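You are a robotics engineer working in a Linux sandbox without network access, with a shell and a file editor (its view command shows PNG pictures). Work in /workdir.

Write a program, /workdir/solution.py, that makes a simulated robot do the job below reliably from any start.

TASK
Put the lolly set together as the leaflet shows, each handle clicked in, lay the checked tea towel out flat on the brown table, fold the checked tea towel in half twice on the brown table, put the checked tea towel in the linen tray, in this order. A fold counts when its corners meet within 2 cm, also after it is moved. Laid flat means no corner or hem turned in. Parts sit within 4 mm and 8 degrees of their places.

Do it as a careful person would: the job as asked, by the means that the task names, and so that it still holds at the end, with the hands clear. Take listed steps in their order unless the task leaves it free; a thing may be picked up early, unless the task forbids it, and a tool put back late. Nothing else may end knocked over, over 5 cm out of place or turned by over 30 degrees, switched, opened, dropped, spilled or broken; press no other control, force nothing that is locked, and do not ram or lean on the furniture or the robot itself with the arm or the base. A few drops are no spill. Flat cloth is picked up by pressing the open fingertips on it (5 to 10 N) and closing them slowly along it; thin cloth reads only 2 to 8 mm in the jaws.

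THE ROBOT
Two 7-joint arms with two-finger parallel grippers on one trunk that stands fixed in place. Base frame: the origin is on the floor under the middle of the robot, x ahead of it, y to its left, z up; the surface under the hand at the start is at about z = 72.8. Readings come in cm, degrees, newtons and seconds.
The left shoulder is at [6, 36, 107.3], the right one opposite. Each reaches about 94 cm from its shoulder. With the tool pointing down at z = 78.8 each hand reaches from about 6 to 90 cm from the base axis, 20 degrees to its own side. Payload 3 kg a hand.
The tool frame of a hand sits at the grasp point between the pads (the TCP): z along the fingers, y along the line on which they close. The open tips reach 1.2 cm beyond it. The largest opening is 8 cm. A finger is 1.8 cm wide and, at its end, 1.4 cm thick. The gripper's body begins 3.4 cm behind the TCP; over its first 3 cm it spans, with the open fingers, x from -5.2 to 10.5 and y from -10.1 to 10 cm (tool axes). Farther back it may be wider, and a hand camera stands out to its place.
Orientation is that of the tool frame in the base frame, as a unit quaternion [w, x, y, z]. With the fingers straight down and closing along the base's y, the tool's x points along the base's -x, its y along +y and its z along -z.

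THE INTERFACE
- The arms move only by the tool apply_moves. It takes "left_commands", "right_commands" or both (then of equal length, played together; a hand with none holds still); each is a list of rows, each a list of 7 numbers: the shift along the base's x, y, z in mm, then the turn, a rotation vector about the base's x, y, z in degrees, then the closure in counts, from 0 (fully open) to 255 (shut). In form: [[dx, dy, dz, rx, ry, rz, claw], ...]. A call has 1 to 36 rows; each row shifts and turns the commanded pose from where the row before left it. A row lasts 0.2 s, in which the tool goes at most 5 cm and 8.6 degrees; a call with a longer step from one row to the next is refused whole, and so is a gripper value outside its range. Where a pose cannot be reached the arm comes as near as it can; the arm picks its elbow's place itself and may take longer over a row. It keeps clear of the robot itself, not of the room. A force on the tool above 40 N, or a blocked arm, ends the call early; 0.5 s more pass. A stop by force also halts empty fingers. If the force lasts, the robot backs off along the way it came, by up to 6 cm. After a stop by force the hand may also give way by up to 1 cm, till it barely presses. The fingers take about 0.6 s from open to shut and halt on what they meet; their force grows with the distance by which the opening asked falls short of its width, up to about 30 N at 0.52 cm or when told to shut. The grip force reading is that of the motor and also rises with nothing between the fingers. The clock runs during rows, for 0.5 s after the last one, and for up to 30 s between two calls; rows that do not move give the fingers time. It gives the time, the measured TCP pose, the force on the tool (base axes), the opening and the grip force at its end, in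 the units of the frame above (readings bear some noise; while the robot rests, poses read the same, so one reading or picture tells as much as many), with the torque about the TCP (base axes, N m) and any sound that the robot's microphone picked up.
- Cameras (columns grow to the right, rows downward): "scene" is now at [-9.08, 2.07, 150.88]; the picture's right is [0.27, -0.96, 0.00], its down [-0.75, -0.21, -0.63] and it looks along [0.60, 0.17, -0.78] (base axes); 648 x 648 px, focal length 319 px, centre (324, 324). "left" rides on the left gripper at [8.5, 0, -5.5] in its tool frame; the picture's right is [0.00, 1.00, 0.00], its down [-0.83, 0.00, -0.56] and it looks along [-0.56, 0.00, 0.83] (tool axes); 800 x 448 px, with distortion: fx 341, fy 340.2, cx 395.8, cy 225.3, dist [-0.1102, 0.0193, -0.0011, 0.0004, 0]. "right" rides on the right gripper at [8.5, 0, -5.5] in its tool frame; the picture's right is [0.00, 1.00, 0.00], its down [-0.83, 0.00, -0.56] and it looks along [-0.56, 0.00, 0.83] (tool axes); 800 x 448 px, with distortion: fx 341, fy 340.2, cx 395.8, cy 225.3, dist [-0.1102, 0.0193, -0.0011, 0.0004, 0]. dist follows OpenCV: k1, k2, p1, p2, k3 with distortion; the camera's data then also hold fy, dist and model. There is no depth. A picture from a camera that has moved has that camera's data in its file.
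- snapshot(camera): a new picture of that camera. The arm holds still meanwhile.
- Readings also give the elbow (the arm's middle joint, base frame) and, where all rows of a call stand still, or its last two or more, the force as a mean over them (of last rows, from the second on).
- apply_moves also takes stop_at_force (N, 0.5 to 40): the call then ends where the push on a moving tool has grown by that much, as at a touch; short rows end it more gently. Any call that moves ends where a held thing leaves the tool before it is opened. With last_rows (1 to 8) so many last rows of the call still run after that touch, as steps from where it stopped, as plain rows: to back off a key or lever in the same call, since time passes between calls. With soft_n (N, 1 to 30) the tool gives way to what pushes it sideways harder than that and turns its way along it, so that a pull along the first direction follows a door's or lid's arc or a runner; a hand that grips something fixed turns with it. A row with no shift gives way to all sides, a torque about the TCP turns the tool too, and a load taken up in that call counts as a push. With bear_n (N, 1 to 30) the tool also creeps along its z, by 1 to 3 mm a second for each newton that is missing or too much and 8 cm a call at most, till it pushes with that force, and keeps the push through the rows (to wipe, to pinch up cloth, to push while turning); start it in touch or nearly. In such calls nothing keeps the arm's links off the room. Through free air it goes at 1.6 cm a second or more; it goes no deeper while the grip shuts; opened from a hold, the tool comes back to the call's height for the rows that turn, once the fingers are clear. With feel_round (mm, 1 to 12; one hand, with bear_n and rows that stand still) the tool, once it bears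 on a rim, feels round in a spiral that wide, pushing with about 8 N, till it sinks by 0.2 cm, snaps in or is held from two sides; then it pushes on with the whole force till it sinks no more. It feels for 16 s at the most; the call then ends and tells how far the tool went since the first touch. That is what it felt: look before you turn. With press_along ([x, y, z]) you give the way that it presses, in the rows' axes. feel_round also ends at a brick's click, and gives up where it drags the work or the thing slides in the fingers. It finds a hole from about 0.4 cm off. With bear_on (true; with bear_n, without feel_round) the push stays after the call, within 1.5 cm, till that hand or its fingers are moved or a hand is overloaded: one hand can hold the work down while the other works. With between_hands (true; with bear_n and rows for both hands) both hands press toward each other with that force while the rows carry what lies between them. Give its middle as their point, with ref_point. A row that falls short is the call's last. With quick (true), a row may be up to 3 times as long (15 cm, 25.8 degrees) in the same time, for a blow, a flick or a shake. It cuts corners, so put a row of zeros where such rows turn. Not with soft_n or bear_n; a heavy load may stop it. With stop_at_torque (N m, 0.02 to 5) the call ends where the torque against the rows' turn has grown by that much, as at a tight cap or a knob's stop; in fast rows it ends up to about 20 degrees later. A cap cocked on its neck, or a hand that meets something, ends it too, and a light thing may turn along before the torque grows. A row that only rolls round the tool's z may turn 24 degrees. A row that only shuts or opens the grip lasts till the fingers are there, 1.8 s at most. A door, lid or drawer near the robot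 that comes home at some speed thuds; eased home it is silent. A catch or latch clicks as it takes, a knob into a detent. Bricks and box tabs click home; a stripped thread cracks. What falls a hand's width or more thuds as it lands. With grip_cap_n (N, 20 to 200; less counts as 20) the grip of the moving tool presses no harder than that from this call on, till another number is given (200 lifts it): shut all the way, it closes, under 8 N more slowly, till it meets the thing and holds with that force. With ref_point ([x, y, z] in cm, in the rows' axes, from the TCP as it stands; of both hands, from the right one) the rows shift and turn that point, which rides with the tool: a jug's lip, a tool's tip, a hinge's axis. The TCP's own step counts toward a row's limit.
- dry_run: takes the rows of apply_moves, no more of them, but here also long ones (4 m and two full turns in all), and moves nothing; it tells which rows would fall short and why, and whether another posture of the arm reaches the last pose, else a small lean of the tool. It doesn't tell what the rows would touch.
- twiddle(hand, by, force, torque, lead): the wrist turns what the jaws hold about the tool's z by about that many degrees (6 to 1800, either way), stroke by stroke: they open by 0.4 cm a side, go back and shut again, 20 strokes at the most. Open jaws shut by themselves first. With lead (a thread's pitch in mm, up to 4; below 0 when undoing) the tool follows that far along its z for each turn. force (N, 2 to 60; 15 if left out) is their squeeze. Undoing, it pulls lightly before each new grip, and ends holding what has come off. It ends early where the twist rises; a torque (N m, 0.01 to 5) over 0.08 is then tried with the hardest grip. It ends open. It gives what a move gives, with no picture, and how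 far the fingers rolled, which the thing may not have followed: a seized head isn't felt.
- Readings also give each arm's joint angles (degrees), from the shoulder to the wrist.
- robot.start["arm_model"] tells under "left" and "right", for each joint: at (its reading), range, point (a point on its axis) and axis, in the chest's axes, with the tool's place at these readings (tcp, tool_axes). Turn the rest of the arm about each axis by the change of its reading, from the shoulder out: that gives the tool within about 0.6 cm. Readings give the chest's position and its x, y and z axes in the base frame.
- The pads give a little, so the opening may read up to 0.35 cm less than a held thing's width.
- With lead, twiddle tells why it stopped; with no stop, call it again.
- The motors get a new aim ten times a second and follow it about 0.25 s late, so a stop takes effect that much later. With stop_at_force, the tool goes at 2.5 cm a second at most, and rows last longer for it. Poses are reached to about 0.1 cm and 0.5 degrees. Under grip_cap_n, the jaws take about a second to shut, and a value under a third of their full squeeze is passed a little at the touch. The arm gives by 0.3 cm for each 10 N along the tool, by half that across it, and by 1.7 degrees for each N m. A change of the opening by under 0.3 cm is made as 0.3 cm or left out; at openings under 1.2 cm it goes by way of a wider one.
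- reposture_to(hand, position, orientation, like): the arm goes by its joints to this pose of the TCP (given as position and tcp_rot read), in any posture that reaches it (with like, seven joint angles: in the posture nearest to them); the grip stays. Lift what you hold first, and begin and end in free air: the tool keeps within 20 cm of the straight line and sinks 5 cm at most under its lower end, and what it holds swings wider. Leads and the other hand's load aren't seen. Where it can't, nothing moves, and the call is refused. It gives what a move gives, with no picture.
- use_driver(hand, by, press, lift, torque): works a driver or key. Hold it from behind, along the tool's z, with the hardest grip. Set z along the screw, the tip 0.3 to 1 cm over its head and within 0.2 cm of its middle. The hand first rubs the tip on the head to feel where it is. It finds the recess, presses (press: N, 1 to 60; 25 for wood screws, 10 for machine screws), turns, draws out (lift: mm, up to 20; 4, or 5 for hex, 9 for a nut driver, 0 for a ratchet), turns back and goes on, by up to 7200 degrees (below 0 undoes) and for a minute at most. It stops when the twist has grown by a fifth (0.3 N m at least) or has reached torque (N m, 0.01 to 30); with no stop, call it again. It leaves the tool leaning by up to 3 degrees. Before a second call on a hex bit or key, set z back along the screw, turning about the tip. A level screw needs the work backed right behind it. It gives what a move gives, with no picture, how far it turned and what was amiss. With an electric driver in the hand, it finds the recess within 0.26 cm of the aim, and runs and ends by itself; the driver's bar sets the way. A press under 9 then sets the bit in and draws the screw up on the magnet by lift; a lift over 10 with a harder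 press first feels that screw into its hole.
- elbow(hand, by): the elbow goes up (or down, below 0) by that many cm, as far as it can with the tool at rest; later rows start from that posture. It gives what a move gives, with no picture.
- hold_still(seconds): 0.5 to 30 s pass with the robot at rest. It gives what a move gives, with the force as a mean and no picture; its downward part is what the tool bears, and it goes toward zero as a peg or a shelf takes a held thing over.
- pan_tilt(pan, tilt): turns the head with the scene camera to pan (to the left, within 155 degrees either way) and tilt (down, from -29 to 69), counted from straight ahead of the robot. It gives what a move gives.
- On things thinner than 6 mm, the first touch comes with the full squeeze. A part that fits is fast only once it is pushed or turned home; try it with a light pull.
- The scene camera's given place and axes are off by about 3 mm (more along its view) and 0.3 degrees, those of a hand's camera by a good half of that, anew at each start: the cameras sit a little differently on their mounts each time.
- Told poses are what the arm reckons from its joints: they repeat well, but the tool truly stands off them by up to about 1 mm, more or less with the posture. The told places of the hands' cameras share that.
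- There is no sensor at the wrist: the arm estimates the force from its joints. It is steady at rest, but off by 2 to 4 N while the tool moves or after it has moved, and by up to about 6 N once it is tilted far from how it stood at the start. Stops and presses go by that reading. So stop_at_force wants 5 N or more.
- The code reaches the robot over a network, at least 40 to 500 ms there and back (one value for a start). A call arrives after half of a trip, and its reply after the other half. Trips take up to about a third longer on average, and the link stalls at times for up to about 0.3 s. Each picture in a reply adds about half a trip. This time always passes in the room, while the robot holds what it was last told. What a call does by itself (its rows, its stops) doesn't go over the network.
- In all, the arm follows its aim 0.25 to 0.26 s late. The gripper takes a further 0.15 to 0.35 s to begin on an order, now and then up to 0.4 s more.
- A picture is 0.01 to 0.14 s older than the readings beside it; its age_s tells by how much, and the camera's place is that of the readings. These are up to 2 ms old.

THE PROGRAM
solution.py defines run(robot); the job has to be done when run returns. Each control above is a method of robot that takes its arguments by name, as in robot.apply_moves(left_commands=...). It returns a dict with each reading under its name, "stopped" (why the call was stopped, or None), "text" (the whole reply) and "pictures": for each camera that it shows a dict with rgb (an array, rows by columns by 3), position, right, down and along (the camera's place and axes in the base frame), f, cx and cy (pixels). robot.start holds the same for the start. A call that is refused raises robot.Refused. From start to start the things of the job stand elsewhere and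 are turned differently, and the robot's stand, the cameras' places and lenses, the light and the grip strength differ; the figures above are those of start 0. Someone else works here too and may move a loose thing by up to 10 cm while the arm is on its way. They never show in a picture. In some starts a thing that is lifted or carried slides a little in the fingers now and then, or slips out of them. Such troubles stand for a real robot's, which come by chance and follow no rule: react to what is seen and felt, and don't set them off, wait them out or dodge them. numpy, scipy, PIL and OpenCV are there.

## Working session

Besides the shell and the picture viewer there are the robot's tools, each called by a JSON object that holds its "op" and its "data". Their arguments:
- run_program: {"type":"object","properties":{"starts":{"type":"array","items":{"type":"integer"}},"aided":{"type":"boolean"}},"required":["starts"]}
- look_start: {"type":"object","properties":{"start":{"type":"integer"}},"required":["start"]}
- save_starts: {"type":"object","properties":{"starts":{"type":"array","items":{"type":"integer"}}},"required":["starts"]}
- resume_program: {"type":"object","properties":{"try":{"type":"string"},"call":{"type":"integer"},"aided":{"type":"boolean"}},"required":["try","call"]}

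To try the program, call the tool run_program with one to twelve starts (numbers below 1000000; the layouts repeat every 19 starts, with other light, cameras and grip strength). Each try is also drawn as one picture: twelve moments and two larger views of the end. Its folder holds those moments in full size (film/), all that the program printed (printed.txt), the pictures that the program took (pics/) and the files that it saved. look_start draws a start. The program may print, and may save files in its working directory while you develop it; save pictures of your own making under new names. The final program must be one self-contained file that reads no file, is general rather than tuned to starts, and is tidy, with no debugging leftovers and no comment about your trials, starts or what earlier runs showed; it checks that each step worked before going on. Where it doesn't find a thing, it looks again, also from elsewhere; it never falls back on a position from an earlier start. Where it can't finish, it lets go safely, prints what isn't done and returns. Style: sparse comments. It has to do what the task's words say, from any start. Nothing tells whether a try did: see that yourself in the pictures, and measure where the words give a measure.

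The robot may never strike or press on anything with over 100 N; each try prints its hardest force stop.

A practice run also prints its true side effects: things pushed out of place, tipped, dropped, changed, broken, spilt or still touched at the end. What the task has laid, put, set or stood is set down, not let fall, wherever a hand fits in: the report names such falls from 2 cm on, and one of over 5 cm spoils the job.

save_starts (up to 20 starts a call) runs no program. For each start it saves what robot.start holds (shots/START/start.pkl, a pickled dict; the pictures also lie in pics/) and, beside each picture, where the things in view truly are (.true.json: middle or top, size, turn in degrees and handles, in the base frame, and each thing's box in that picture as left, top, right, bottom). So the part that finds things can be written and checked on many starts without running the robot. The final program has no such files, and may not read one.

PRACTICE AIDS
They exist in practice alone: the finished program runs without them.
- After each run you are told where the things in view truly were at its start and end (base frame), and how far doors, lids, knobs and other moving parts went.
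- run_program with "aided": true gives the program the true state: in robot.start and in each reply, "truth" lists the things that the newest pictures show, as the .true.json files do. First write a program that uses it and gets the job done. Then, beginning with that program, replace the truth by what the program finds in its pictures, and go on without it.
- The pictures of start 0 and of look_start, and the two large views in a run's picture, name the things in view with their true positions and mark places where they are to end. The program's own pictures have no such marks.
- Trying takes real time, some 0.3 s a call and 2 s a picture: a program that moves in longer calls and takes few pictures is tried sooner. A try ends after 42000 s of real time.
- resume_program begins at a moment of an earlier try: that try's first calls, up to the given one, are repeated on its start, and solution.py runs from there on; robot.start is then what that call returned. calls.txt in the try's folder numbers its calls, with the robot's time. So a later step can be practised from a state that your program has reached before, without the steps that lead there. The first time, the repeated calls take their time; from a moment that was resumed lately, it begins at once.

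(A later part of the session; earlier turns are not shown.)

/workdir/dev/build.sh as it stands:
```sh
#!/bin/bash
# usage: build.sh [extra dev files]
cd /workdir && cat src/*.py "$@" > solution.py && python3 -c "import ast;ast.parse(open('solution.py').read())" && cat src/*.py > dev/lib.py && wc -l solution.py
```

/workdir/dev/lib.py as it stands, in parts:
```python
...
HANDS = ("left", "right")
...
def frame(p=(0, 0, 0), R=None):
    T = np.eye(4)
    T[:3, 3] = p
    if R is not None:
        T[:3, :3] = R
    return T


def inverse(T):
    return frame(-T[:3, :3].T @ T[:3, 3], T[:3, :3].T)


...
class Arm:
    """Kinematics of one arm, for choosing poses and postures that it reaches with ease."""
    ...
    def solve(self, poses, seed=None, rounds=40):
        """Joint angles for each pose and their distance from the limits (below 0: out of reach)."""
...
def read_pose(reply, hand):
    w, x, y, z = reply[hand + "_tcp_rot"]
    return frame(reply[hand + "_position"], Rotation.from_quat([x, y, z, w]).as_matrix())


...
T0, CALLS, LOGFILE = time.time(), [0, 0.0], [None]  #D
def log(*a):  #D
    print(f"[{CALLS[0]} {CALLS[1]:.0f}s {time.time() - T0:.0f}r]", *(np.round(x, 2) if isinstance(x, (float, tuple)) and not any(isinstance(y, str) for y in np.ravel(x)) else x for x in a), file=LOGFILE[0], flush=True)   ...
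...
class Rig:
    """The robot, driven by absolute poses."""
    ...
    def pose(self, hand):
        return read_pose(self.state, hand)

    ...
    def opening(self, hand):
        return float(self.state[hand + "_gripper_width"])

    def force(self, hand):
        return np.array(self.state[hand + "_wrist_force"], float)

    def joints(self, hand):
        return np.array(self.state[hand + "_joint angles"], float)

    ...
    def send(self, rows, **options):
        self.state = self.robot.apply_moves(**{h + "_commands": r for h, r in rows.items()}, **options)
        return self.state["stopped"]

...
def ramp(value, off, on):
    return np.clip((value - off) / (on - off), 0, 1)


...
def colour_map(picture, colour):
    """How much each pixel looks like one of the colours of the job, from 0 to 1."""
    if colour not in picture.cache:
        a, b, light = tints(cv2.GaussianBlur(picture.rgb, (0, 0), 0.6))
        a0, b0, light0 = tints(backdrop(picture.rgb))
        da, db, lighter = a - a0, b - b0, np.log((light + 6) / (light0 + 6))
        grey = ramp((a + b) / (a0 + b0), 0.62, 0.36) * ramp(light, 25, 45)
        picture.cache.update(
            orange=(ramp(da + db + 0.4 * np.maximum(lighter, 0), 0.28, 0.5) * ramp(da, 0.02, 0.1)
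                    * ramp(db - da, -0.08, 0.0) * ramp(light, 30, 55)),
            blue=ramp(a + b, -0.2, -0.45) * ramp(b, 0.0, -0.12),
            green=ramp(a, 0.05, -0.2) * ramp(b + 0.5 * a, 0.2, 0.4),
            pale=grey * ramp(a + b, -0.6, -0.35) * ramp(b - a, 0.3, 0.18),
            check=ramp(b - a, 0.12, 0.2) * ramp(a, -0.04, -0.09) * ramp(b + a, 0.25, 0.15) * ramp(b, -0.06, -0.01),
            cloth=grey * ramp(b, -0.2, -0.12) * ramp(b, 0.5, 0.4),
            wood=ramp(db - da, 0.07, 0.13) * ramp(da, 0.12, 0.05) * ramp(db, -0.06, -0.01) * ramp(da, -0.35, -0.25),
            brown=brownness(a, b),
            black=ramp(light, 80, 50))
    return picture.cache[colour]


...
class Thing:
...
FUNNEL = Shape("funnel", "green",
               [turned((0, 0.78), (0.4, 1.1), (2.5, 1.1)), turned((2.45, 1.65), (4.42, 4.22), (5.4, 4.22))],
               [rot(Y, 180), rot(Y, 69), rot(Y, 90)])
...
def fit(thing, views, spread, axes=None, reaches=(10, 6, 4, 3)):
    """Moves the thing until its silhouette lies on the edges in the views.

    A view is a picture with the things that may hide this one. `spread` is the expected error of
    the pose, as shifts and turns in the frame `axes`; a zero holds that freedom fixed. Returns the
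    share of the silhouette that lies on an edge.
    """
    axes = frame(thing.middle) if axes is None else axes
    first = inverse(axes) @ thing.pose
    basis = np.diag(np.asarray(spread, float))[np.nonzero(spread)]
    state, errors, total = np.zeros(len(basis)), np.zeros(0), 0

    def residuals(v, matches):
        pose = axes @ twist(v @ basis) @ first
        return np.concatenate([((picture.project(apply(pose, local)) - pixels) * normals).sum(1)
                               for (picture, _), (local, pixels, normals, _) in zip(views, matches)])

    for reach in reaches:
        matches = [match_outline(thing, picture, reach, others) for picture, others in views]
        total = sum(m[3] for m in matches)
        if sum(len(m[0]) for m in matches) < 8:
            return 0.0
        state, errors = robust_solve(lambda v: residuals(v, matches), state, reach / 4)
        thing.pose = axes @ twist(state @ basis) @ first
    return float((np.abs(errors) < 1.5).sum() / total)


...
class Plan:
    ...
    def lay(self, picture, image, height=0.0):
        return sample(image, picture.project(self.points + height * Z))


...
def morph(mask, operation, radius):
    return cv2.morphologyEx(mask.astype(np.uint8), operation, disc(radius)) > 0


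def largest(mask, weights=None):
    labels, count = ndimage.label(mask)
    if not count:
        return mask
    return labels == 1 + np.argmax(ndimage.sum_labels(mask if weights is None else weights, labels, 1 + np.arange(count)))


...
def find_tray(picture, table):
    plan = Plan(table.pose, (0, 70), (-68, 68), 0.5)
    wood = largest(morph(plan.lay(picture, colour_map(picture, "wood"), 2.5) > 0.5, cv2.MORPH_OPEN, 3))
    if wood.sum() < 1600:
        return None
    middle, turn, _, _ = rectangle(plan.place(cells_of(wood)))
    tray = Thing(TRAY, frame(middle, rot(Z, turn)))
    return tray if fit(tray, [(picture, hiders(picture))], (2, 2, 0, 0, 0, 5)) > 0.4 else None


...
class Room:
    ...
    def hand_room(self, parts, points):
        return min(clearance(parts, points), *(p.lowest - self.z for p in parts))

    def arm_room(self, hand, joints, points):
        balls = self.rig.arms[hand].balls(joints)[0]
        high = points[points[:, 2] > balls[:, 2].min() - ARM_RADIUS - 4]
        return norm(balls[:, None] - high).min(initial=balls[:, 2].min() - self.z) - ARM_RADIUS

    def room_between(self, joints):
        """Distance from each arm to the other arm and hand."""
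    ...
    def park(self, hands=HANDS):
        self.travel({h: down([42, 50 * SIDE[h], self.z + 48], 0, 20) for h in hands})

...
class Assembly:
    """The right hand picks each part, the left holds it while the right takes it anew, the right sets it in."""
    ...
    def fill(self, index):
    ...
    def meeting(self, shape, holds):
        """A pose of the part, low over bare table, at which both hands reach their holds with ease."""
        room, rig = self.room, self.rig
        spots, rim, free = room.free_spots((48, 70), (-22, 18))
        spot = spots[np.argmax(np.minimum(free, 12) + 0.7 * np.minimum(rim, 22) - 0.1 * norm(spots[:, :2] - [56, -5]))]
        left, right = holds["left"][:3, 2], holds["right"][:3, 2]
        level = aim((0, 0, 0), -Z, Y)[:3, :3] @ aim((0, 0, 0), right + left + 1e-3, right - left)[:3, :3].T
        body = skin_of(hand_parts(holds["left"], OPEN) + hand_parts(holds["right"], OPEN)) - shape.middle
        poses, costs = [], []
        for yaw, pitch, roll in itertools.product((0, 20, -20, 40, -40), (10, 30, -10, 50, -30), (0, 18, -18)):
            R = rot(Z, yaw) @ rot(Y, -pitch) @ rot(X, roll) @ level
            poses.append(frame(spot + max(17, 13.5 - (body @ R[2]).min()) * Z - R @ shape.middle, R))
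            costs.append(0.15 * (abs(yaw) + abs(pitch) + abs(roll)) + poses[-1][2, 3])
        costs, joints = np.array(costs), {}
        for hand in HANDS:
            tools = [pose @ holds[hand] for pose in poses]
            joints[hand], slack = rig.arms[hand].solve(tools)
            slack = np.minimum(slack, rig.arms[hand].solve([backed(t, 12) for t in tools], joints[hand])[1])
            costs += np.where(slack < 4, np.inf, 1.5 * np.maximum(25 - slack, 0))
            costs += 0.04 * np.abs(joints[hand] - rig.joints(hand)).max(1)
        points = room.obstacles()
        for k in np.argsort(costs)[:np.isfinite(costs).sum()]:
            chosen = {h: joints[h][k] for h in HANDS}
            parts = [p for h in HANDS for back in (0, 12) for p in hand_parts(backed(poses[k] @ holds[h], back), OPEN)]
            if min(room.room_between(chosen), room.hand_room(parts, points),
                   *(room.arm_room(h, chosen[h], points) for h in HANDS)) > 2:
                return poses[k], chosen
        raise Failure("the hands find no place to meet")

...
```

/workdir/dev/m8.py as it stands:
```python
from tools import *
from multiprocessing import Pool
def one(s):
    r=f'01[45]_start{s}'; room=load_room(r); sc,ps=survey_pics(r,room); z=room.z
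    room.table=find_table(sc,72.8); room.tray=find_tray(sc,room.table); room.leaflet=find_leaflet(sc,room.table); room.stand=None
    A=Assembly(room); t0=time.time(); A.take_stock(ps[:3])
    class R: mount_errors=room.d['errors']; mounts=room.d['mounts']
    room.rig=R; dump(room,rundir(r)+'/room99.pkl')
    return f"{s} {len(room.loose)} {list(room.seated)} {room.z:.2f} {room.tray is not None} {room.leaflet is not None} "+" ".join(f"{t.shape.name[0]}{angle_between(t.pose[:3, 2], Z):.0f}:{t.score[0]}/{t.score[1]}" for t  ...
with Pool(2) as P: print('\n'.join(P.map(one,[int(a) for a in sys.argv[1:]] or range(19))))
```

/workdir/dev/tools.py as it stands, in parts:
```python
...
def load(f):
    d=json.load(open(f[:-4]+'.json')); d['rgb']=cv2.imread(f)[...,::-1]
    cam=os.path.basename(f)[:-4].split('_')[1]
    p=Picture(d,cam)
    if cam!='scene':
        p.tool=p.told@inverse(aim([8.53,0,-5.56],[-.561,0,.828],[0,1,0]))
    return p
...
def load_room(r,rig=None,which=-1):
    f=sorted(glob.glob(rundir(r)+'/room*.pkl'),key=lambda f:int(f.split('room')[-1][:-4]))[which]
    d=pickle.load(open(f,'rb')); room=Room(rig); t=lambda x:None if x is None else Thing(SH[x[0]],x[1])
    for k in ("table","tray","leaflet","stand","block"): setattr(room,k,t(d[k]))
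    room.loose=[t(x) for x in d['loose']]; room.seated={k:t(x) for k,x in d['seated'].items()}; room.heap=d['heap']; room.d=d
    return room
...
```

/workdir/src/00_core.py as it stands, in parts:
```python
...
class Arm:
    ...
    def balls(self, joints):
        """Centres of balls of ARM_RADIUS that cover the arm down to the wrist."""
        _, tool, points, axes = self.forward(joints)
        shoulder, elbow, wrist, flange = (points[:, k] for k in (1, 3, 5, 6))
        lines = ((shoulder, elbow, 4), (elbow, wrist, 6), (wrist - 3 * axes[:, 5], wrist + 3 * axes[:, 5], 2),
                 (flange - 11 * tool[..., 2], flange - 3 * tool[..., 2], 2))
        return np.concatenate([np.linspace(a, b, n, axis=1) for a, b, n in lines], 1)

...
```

View /workdir/dev/a.png

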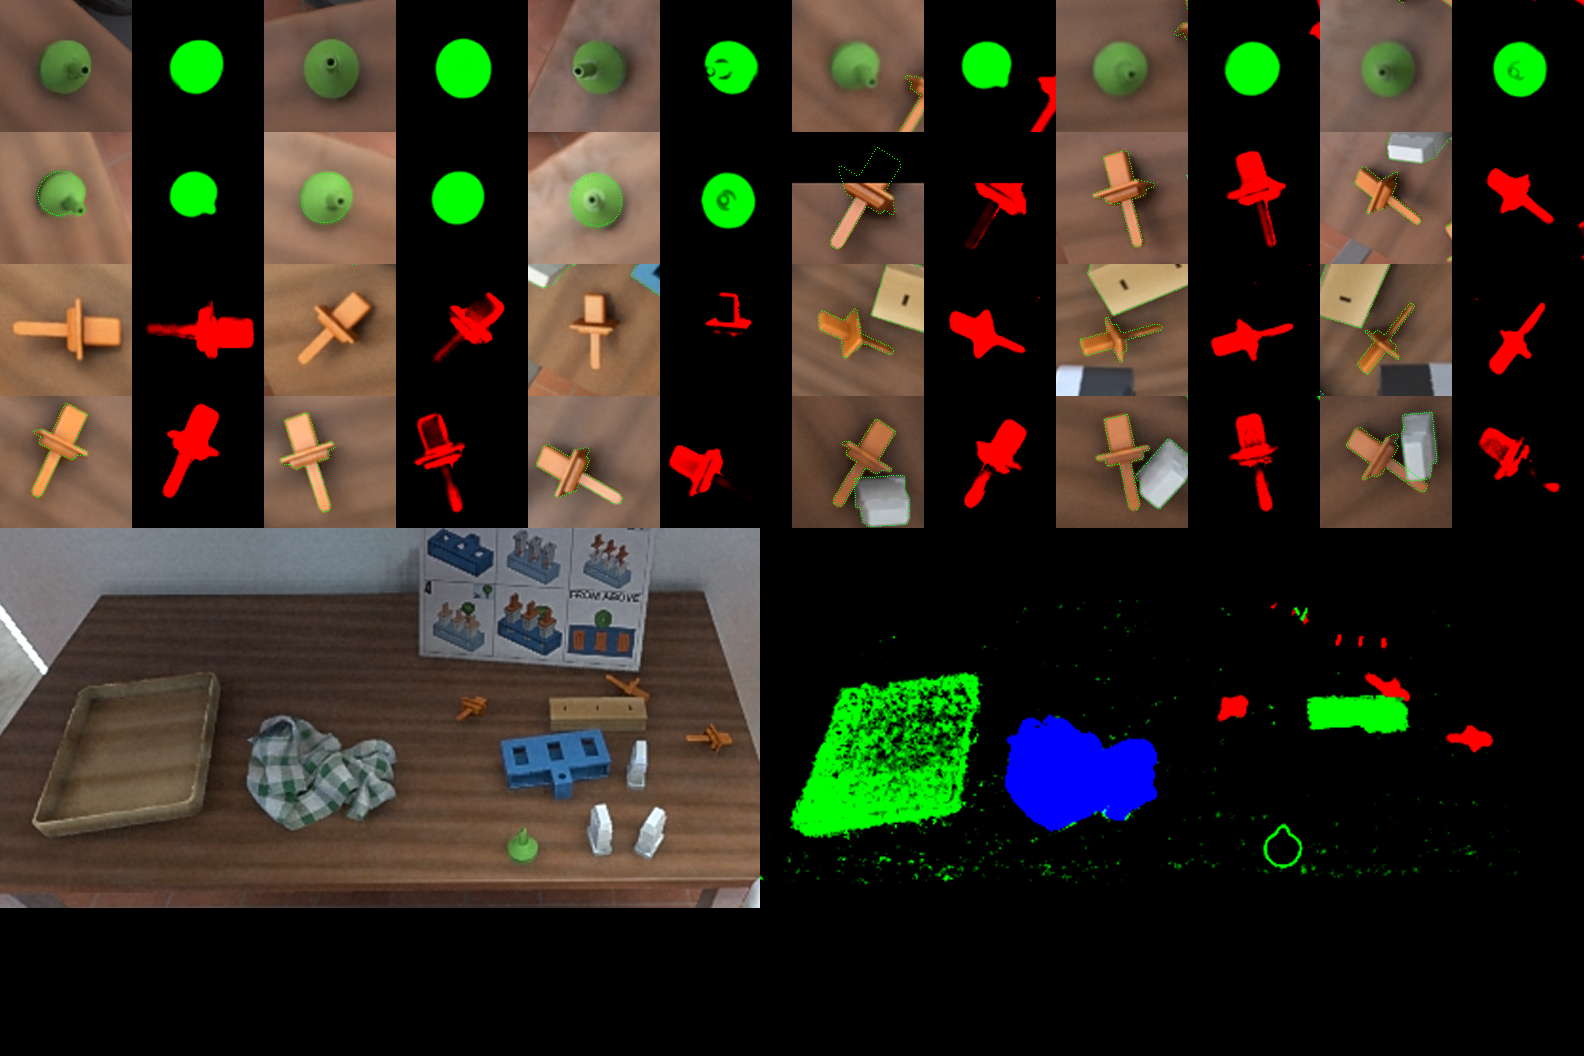

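```bash
cd /workdir && python3 - <<'E'
s=open('src/10_vision.py').read()
s=s.replace('''        picture.cache.update(
            orange=(ramp(da + db + 0.4 * np.maximum(lighter, 0), 0.28, 0.5) * ramp(da, 0.02, 0.1)
                    * ramp(db - da, -0.08, 0.0) * ramp(light, 30, 55)),''','''        deep = ramp(da + db + 0.4 * np.maximum(lighter, 0), 0.28, 0.5) * ramp(da, 0.02, 0.1) * ramp(light, 30, 55)
        washed_out = ramp(lighter, 0.19, 0.29) * ramp(da - 0.35 * db, -0.075, -0.04) * ramp(light, 150, 180)
        picture.cache.update(
            orange=np.maximum(deep, washed_out) * ramp(db - da, -0.08, -0.01),''')
open('src/10_vision.py','w').write(s)
s=open('src/12_models.py').read()
s=s.replace("(4.42, 4.22), (5.4, 4.22)","(4.42, 4.32), (5.4, 4.32)")
open('src/12_models.py','w').write(s)
s=open('src/14_fit.py').read()
s=s.replace("return float((np.abs(errors) < 1.5).sum() / total)","return float(ramp(np.abs(errors), 3.0, 1.0).sum() / total)")
open('src/14_fit.py','w').write(s)
s=open('src/16_world.py').read()
s=s.replace('''    wood = largest(morph(plan.lay(picture, colour_map(picture, "wood"), 2.5) > 0.5, cv2.MORPH_OPEN, 3))
''','''    wood = cv2.GaussianBlur(plan.lay(picture, colour_map(picture, "wood"), 2.5), (0, 0), 1.5) > 0.35
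    wood = largest(morph(ndimage.binary_fill_holes(wood), cv2.MORPH_OPEN, 3), wood)
''')
open('src/16_world.py','w').write(s)
E
dev/build.sh; cd dev; OMP_NUM_THREADS=1 python3 m8.py | cut -d' ' -f1-6,9-12
cat > fake.py <<'E'
from tools import *
import lib
class FakeRobot:
    class Refused(Exception): pass
    def __init__(s,st):
        s.start=pickle.load(open(f'/workdir/shots/{st}/start.pkl','rb')); s.arms={h:Arm(s.start,h) for h in HANDS}
        s.q={h:np.array(s.start[h+'_joint angles']) for h in HANDS}; s.T={h:read_pose(s.start,h) for h in HANDS}; s.w={h:8 for h in HANDS}; s.t=0; s.floor={h:0 for h in HANDS}; s.rep=0
    def snapshot(s,camera): return s.start
    def reply(s):
        r=dict(stopped=None,text='',clock=s.t); lib.CALLS[1]=s.t
        for h in HANDS:
            x,y,z,w=Rotation.from_matrix(s.T[h][:3,:3]).as_quat()
            r.update({h+'_position':s.T[h][:3,3],h+'_tcp_rot':[w,x,y,z],h+'_gripper_width':max(s.w[h],s.floor[h]),h+'_wrist_force':[0,0,0],h+'_joint angles':s.q[h]})
        return r
    def apply_moves(s,**k):
        for h in HANDS:
            for r in k.get(h+'_commands',[]):
                n=len(k[h+'_commands'])
                s.T[h]=frame(s.T[h][:3,3]+np.array(r[:3])/10,cv2.Rodrigues(np.radians(r[3:6]))[0]@s.T[h][:3,:3]); s.w[h]=8*(1-r[6]/255)
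                q,sl=s.arms[h].solve(s.T[h],s.q[h],rounds=4); s.q[h]=q[0]
        s.t+=.2*n+.8; return s.reply()
    def reposture_to(s,hand,position,orientation,like):
        s.q[hand]=np.array(like); s.t+=3; s.rep+=1; return s.reply()
    def hold_still(s,seconds): return s.reply()
def fake_room(st):
    rig=Rig(FakeRobot(st)); room=load_room(f'01[45]_start{st}',rig); room.park(); return room
E
cat > m9.py <<'E'
from fake import *
from multiprocessing import Pool
lib.fit=lambda *a,**k:1.0
oc=Assembly.close_on
def co(self,hand,part,grasp): self.rig.robot.floor[hand]=grasp.width; oc(self,hand,part,grasp)
Assembly.close_on=co
Assembly.watch=lambda self,hand,p:Thing(self.room.carried[hand][0],self.rig.pose(hand)@inverse(self.room.carried[hand][1]))
def one(st):
    lib.LOGFILE[0]=open(f'/tmp/f{st}.txt','w')
    room=fake_room(st); A=Assembly(room); t0=time.time()
    try:
        for i in range(7): A.fill(i)
    except Failure as e: return f'{st} FAIL at {i}: {e}'
    L=open(f'/tmp/f{st}.txt').read().split('\n')
    return f'{st} ok {room.rig.robot.t:.0f}s rep {room.rig.robot.rep} cpu {time.time()-t0:.0f} costs '+' '.join(l.split('cost')[1].split()[0] for l in L if 'cost' in l)
with Pool(2) as P:
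    for r in P.imap(one,[int(a) for a in sys.argv[1:]] or range(19)): print(r,flush=True)
E
python3 - <<'E'
s=open('/workdir/src/22_lolly.py').read()
s=s.replace('''            if min(room.room_between(chosen)''','''            log("   try", costs[k], room.room_between(chosen), room.hand_room(parts, points), *(room.arm_room(h, chosen[h], points) for h in HANDS))  #D
            if min(room.room_between(chosen)''')
open('/workdir/src/22_lolly.py','w').write(s)
E
./build.sh; export OMP_NUM_THREADS=1; python3 m9.py 3; head -12 /tmp/f3.txt
```

```text
1438 solution.py
0 7 [] 72.67 True True f180:0.93/0.94 h106:0.95/0.95 h106:0.94/0.9 h106:0.93/0.91
1 7 [] 72.96 True True f180:0.94/1.0 h106:0.95/0.98 h106:0.95/0.96 h106:0.93/0.98
2 7 [] 73.13 True True f180:0.91/0.99 h106:0.99/0.98 h106:0.96/1.0 h106:0.95/0.93
3 7 [] 72.28 True True f180:0.93/0.99 h106:0.93/0.99 h106:0.93/0.96 h106:0.94/0.87
4 7 [] 72.22 True True f180:0.94/0.82 h106:0.95/0.98 h106:0.93/1.0 h106:0.95/0.92
5 7 [] 72.61 True True f180:0.95/1.0 h106:0.97/0.96 h106:1.0/0.51 h106:0.84/0.46
6 7 [] 73.53 True True f180:0.97/0.98 h106:0.97/0.98 h106:0.96/0.96 h106:0.99/0.93
7 7 [] 72.87 True True f180:0.93/1.0 h106:0.95/0.99 h106:0.9/0.96 h106:0.94/0.88
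8 7 [] 72.20 True True f180:0.94/0.98 h106:0.97/1.0 h106:0.96/1.0 h106:0.96/0.99
9 7 [] 72.03 True True f180:0.97/0.93 h106:0.96/0.96 h106:0.92/0.96 h106:0.95/0.93
10 7 [] 72.96 True True f180:0.91/0.97 h106:0.93/0.88 h68:0.88/0.89 h106:0.98/0.72
11 7 [] 73.89 True True f180:0.92/0.96 h106:0.98/1.0 h106:0.91/0.98 h106:0.93/0.87
12 7 [] 73.10 True True f180:0.97/0.99 h106:0.99/0.98 h106:0.96/1.0 h106:0.95/0.96
13 7 [] 73.04 True True f180:0.9/0.99 h106:0.97/0.99 h106:0.98/0.97 h106:0.94/0.93
14 7 [] 72.73 True True f180:0.89/0.99 h106:0.96/0.98 h106:0.95/0.98 h106:0.93/0.96
15 7 [] 72.69 True True f180:0.91/0.97 h106:0.97/0.96 h106:0.95/0.98 h106:0.98/0.62
16 7 [] 72.02 True True f180:0.92/0.91 h106:0.96/1.0 h106:0.87/0.94 h106:0.94/0.85
17 7 [] 72.86 True True f180:0.92/0.96 h106:0.99/0.99 h106:0.96/0.98 h106:0.96/0.94
18 7 [] 73.17 True True f180:0.89/0.98 h106:0.95/0.99 h106:0.95/0.97 h106:0.91/0.95
1439 solution.py
3 FAIL at 0: the hands find no place to meet
[0 0s 0r] travel ['left', 'right'] 3.0 0
[0 3s 3r] fill 0 cost 0.45 [ 49.37 -27.29  75.92] [0.  0.  1.7] [0. 0. 1.] 2.0
[0 3s 3r] travel ['right'] 3.0 0
[0 6s 3r]   pick look 1.0 [ 49.37 -27.29  75.92] [0. 0.]
[0 8s 3r]   pick look 1.0 [ 49.37 -27.29  75.92] [0. 0.]
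[0 11s 3r]   closed right 2.0 2.0 [0. 0. 0.]
[0 13s 3r]    try 100.91 0.31 3.0 19.33 15.88
[0 13s 3r]    try 101.28 0.31 3.0 19.32 19.24
[0 13s 3r]    try 103.25 0.31 3.0 15.6 15.79
[0 13s 3r]    try 103.69 0.31 3.0 16.8 19.28
[0 13s 3r]    try 103.77 0.31 3.0 15.59 20.13
[0 13s 3r]    try 104.29 0.31 3.0 17.8 12.38
```

```bash
cd /workdir && sed -i 's/(flange - 11 \* tool\[..., 2\], flange - 3 \* tool\[..., 2\], 2)/(flange - 12 * tool[..., 2], flange - 8 * tool[..., 2], 2)/' src/00_core.py && sed -i '/"   try"/d' src/22_lolly.py && dev/build.sh && cd dev && export OMP_NUM_THREADS=1 && timeout 560 python3 m9.py
```

```text
1438 solution.py
0 ok 403s rep 4 cpu 29 costs 0.45 0.45 0.72 0.0 0.24 0.64 0.84
1 ok 457s rep 7 cpu 43 costs 0.45 0.8 0.65 0.0 0.01 0.13 0.84
2 FAIL at 6: there is no clear way for the arms
3 FAIL at 6: there is no clear way for the arms
4 ok 415s rep 6 cpu 42 costs 0.65 0.65 0.85 0.0 0.0 2.0 0.84
5 ok 418s rep 7 cpu 37 costs 0.45 0.64 0.68 0.0 1.12 1.43 0.84
6 FAIL at 3: there is no clear way for the arms
7 FAIL at 5: no handle can be picked up
8 ok 446s rep 10 cpu 36 costs 0.51 0.65 0.65 0.0 0.0 0.04 0.84
9 FAIL at 5: the hands find no place to meet
10 FAIL at 5: no handle can be picked up
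11 FAIL at 4: there is no clear way for the arms
12 FAIL at 5: the hands find no place to meet
13 FAIL at 4: there is no clear way for the arms
14 ok 425s rep 7 cpu 31 costs 0.51 0.65 0.66 0.0 1.12 1.14 0.84
15 FAIL at 4: there is no clear way for the arms
16 FAIL at 5: no handle can be picked up
17 ok 426s rep 4 cpu 41 costs 0.45 0.45 0.45 0.0 1.12 0.86 0.84
18 FAIL at 5: no handle can be picked up
```

```bash
cd /workdir; for s in 2 6 9 11; do echo == $s; grep -E "fill|meet|travel" /tmp/f$s.txt | tail -n 5 | sed 's/array//g'; done; grep -E "fill|meet" /tmp/f0.txt | sed 's/array//g' | sed -n '1,3p;10,12p;19,21p'
```

```text
== 2
[0 322s 43r] travel ['right'] 2.3 0
[0 337s 62r] fill 6 cost 0.81 [ 42.71 -21.35  76.  ] [0.14 0.17 3.89] [-0.46 -0.55  0.69] 4.25
[0 337s 62r] travel ['right'] 2.6 31
[0 351s 63r]   meet right 0.72 [ 67.55 -16.68  92.99] [-0.19 -0.22  1.02] [0.62 0.74 0.26] {'left': ([31.29, 46.93,  5.46, 81.59, 84.32, 39.1 , 52.45]), 'right': ([  3.17,  33.17,   3.2 , 107.74,  77.46,  59.68,  33.9 ])}
[0 351s 63r] travel ['right', 'left'] -0.3 46
== 6
[0 153s 112r]   meet left 0.29 [59.56  0.55 88.02] [0.  0.  7.2] [ 0.  0. -1.] {'left': ([  24.48,   27.8 ,    2.73,  108.22,   62.86,   48.89, -104.81]), 'right': ([ 19.  ,  23.49,   2.16, 113.07,  60.88,  52.55,  71.97])}
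[0 153s 112r] travel ['left', 'right'] 3.0 0
[0 169s 112r] travel ['right'] 2.7 0
[0 185s 113r] fill 3 cost 0.0 [53.66  6.95 75.11] [-0.6  0.   7.1] [1. 0. 0.] 2.2
[0 185s 113r] travel ['right'] -0.9 46
== 9
[0 259s 132r]   meet left 0.0 [ 60.4  -18.41  87.4 ] [0.  0.  6.8] [ 0.  0. -1.] {'left': ([39.07, 44.49,  5.07, 89.17, 93.64, 31.56, 45.97]), 'right': ([  -3.3 ,   18.77,    1.58,  126.65,   73.54,   61.36, -151.7 ])}
[0 259s 132r] travel ['left', 'right'] 3.0 0
[0 275s 132r] travel ['right'] 3.0 0
[0 292s 133r] fill 5 cost 1.51 [ 64.36 -47.63  73.71] [-0.59  0.    7.02] [0.97 0.   0.26] 2.2
[0 292s 133r] travel ['right'] 2.9 0
== 11
[0 223s 152r] travel ['right'] 3.0 0
[0 240s 152r] fill 4 cost 0.0 [62.07  3.7  75.51] [-0.6  0.   7.1] [1. 0. 0.] 2.2
[0 240s 153r] travel ['right'] 2.4 31
[0 255s 153r]   meet right 0.0 [64.01 -2.73 92.8 ] [ 0.   -0.27  2.07] [0.   0.91 0.42] {'left': ([ 24.73,  30.24,   2.95, 103.48,  61.12,  49.5 , -12.  ]), 'right': ([ 19.84,  19.92,   1.84, 119.54,  63.5 ,  50.95, -46.22])}
[0 255s 153r] travel ['right', 'left'] -0.1 46
[0 3s 3r] fill 0 cost 0.45 [ 46.61 -18.75  76.14] [0.  0.  1.7] [0. 0. 1.] 2.0
[0 13s 3r]   meet right 0.45 [64.44  3.46 92.18] [0.  1.3 4.5] [-0. -1.  0.] {'left': ([ 14.4 ,  30.23,   2.74, 106.98,  58.9 ,  54.41,  69.7 ]), 'right': ([  24.59,   36.08,    3.49,   96.67,   59.79,   49.63, -100.5 ])}
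[0 30s 3r]   meet left 0.29 [63.56  8.55 87.17] [0.  0.  7.2] [ 0.  0. -1.] {'left': ([  15.51,   29.68,    2.69,  105.99,   58.39,   54.6 , -108.13]), 'right': ([23.59, 34.35,  3.27, 97.69, 59.13, 50.84, 79.71])}
[0 174s 9r] fill 3 cost 0.0 [ 62.98 -33.97  73.94] [-0.6  0.   7.1] [1. 0. 0.] 2.2
[0 183s 9r]   meet right 0.0 [67.98  6.26 94.39] [ 0.   -0.27  2.07] [0.   0.91 0.42] {'left': ([  9.64,  35.71,   3.13,  97.17,  66.72,  73.03, -51.16]), 'right': ([  34.84,   26.04,    3.52,  114.64,   23.39,   12.41, -171.51])}
[0 195s 10r]   meet left 0.0 [64.4   9.59 88.05] [0.  0.  6.8] [ 0.  0. -1.] {'left': ([ 13.5 ,  28.85,   2.84, 113.71,  84.26,  50.84,  33.85]), 'right': ([  24.98,   31.72,    3.32,  105.89,   88.4 ,   43.41, -139.22])}
[0 340s 29r] fill 6 cost 0.84 [40.61 -8.01 75.33] [-0.21  0.04  3.89] [ 0.71 -0.12  0.69] 4.25
[0 352s 29r]   meet right 0.5 [63.55  5.33 93.12] [ 0.29 -0.05  1.02] [-0.95  0.17  0.26] {'left': ([  15.09,   26.44,    2.58,  114.11,   86.09,   52.88, -144.82]), 'right': ([ 25.57,  36.54,   3.85, 101.92,  92.17,  44.64,  37.76])}
[0 373s 30r]   meet left 0.0 [64.29  8.14 88.06] [0.  0.  5.3] [ 0.  0. -1.] {'left': ([ 15.57,  28.48,   2.88, 113.74,  81.7 ,  45.56,  37.01]), 'right': ([ 26.44,  31.5 ,   3.4 , 105.79,  83.88,  38.67, -94.74])}
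```

{"op": "run_program", "data": {"starts": [0,1,14], "aided": true}}

```text
start 0: the program ran to its end; ended at 461 s after 331 calls; force stops 0; side effects: none; picture: runs/016_start0/film.png
truly, at the start (base frame, cm): 
truly, at the end (base frame, cm): lolly stand middle [55.7, -8.7, 74.9], turned -74.0 degrees; filling funnel middle [59.3, -7.6, 77.1], turned 163.0 degrees; lolly mould middle [55.7, -14.5, 77.2], turned 106.0 degrees; lolly mould middle [52.6, -3.7, 77.2], turned -74.0 degrees; lolly mould middle [54.2, -9.1, 77.2], turned 106.0 degrees; lolly handle middle [54.2, -9.1, 80.1], turned 105.0 degrees; lolly handle middle [55.7, -14.5, 80.1], turned 106.0 degrees; lolly handle middle [52.6, -3.7, 80.1], turned 106.0 degrees; checked tea towel middle [58.4, 30.6, 74.7], its own corners [[52.8, 24.0, 72.9], [64.5, 16.7, 73.9], [67.5, 44.3, 72.9], [48.9, 38.5, 72.9]], 26% lying open; brown table top [66.5, 24.2, 72.8], turned -80.0 degrees; tray top [52.4, 65.5, 73.4], turned -72.0 degrees; drying block middle [70.0, -14.3, 74.3], turned -80.0 degrees; lolly set leaflet middle [87.2, -7.6, 86.1], turned -78.0 degrees

start 1: the program crashed; ended at 406 s after 257 calls; force stops 0; side effects: none; picture: runs/016_start1/film.png
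truly, at the start (base frame, cm): 
truly, at the end (base frame, cm): lolly stand middle [57.8, -32.3, 75.3], turned -87.0 degrees; filling funnel middle [48.7, -12.3, 75.9], turned -131.0 degrees; lolly mould middle [55.9, -26.8, 77.6], turned 93.0 degrees; lolly mould middle [56.1, -32.3, 77.6], turned 94.0 degrees; lolly mould middle [56.5, -37.9, 77.6], turned -87.0 degrees; lolly handle middle [56.1, -32.3, 80.5], turned 93.0 degrees; lolly handle middle [55.9, -26.8, 80.5], turned 93.0 degrees; lolly handle middle [73.0, -0.3, 76.9], turned -43.0 degrees; checked tea towel middle [68.7, 8.8, 75.3], its own corners [[60.9, 4.7, 73.3], [66.8, -3.8, 73.8], [80.1, 20.0, 73.3], [65.5, 13.4, 79.0]], 24% lying open; brown table top [77.3, -0.9, 73.2], turned -99.0 degrees; tray top [71.5, 45.5, 73.8], turned -81.0 degrees; drying block middle [68.0, -38.4, 74.7], turned -99.0 degrees; lolly set leaflet middle [94.6, -34.5, 86.4], turned -98.0 degrees
Lolly set: a move was stopped: stopped in row 6 (left hand): the held thing left the tool; the commanded pose is now the measured one; looking again.
Traceback (most recent call last):
  File "solution.py", line 1163, in run
    self.fill(index)
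    ~~~~~~~~~^^^^^^^
  File "solution.py", line 1224, in fill
    self.hand_over("left", settings)
    ~~~~~~~~~~~~~~^^^^^^^^^^^^^^^^^^
  File "solution.py", line 1357, in hand_over
    room.travel({giver: backed(pose @ hold, 5), taker: backed(pose @ grasp.pose, 10)}, joints)
    ~~~~~~~~~~~^^^^^^^^^^^^^^^^^^^^^^^^^^^^^^^^^^^^^^^^^^^^^^^^^^^^^^^^^^^^^^^^^^^^^^^^^^^^^^^
  File "solution.py", line 1009, in travel
    self.go(goals)
    ~~~~~~~^^^^^^^
  File "solution.py", line 1013, in go
    self.check(self.rig.move_both(goals, **options), goals)
    ~~~~~~~~~~^^^^^^^^^^^^^^^^^^^^^^^^^^^^^^^^^^^^^^^^^^^^^
  File "solution.py", line 1017, in check
    raise Failure(f"a move was stopped: {stopped}")
<run_path>.Failure: a move was stopped: stopped in row 6 (left hand): the held thing left the tool; the commanded pose is now the measured one

During handling of the above exception, another exception occurred:

Traceback (most recent call last):
  File "solution.py", line 1438, in run
    Assembly(room).run()
    ~~~~~~~~~~~~~~~~~~^^
  File "solution.py", line 1166, in run
    self.recover()
    ~~~~~~~~~~~~^^
  File "solution.py", line 1424, in recover
    raise Failure("no recovery yet")
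<run_path>.Failure: no recovery yet

start 14: the program crashed; ended at 173 s after 120 calls; force stops 0; side effects: lm mould0 is still touched; picture: runs/016_start14/film.png
truly, at the start (base frame, cm): lolly stand middle [58.5, -27.6, 74.7], turned -8.0 degrees; filling funnel middle [40.2, -34.3, 75.3], turned -103.0 degrees; lolly mould middle [39.8, -43.5, 76.2], turned -91.0 degrees; lolly mould middle [40.8, -50.5, 76.2], turned -103.0 degrees; lolly mould middle [39.1, -59.0, 76.2], turned -77.0 degrees; lolly handle middle [49.8, -37.2, 74.2], turned 17.0 degrees; lolly handle middle [48.4, -57.4, 74.2], turned 69.0 degrees; lolly handle middle [63.2, -71.5, 74.2], turned -68.0 degrees; checked tea towel middle [69.2, -8.4, 74.7], its own corners [[61.9, -11.6, 72.7], [72.9, -20.6, 73.9], [77.8, 1.1, 72.8], [65.4, -0.4, 77.3]], 22% lying open; brown table top [75.1, -16.3, 72.6], turned -101.0 degrees; tray top [73.9, 26.3, 73.2], turned -111.0 degrees; drying block middle [64.2, -53.3, 74.1], turned -101.0 degrees
truly, at the end (base frame, cm): lolly stand middle [58.5, -27.4, 74.7], turned -10.0 degrees; filling funnel middle [40.2, -34.3, 75.3], turned -103.0 degrees; lolly mould middle [65.9, 9.4, 90.3], turned 180.0 degrees; lolly mould middle [58.2, -29.0, 77.0], turned 169.0 degrees; lolly mould middle [52.8, -28.1, 77.0], turned -9.0 degrees; lolly handle middle [49.8, -37.2, 74.2], turned 17.0 degrees; lolly handle middle [48.4, -57.4, 74.2], turned 69.0 degrees; checked tea towel middle [69.2, -8.4, 74.7], its own corners [[61.9, -11.6, 72.7], [72.9, -20.6, 73.9], [77.8, 1.1, 72.8], [65.4, -0.4, 77.3]], 22% lying open; tray top [73.9, 26.3, 73.2], turned -111.0 degrees; linen tray middle [73.9, 26.3, 74.4], turned -111.0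 degrees
Lolly set: the mould is not to be seen in the right hand; looking again.
Traceback (most recent call last):
  File "solution.py", line 1163, in run
    self.fill(index)
    ~~~~~~~~~^^^^^^^
  File "solution.py", line 1223, in fill
    self.hand_over("right", relays)
    ~~~~~~~~~~~~~~^^^^^^^^^^^^^^^^^
  File "solution.py", line 1359, in hand_over
    part = self.watch(giver, [rig.look(giver), rig.look(taker)])
  File "solution.py", line 1313, in watch
    raise Failure(f"the {shape.name} is not to be seen in the {hand} hand")
<run_path>.Failure: the mould is not to be seen in the right hand

During handling of the above exception, another exception occurred:

Traceback (most recent call last):
  File "solution.py", line 1438, in run
    Assembly(room).run()
    ~~~~~~~~~~~~~~~~~~^^
  File "solution.py", line 1166, in run
    self.recover()
    ~~~~~~~~~~~~^^
  File "solution.py", line 1424, in recover
    raise Failure("no recovery yet")
<run_path>.Failure: no recovery yet
```

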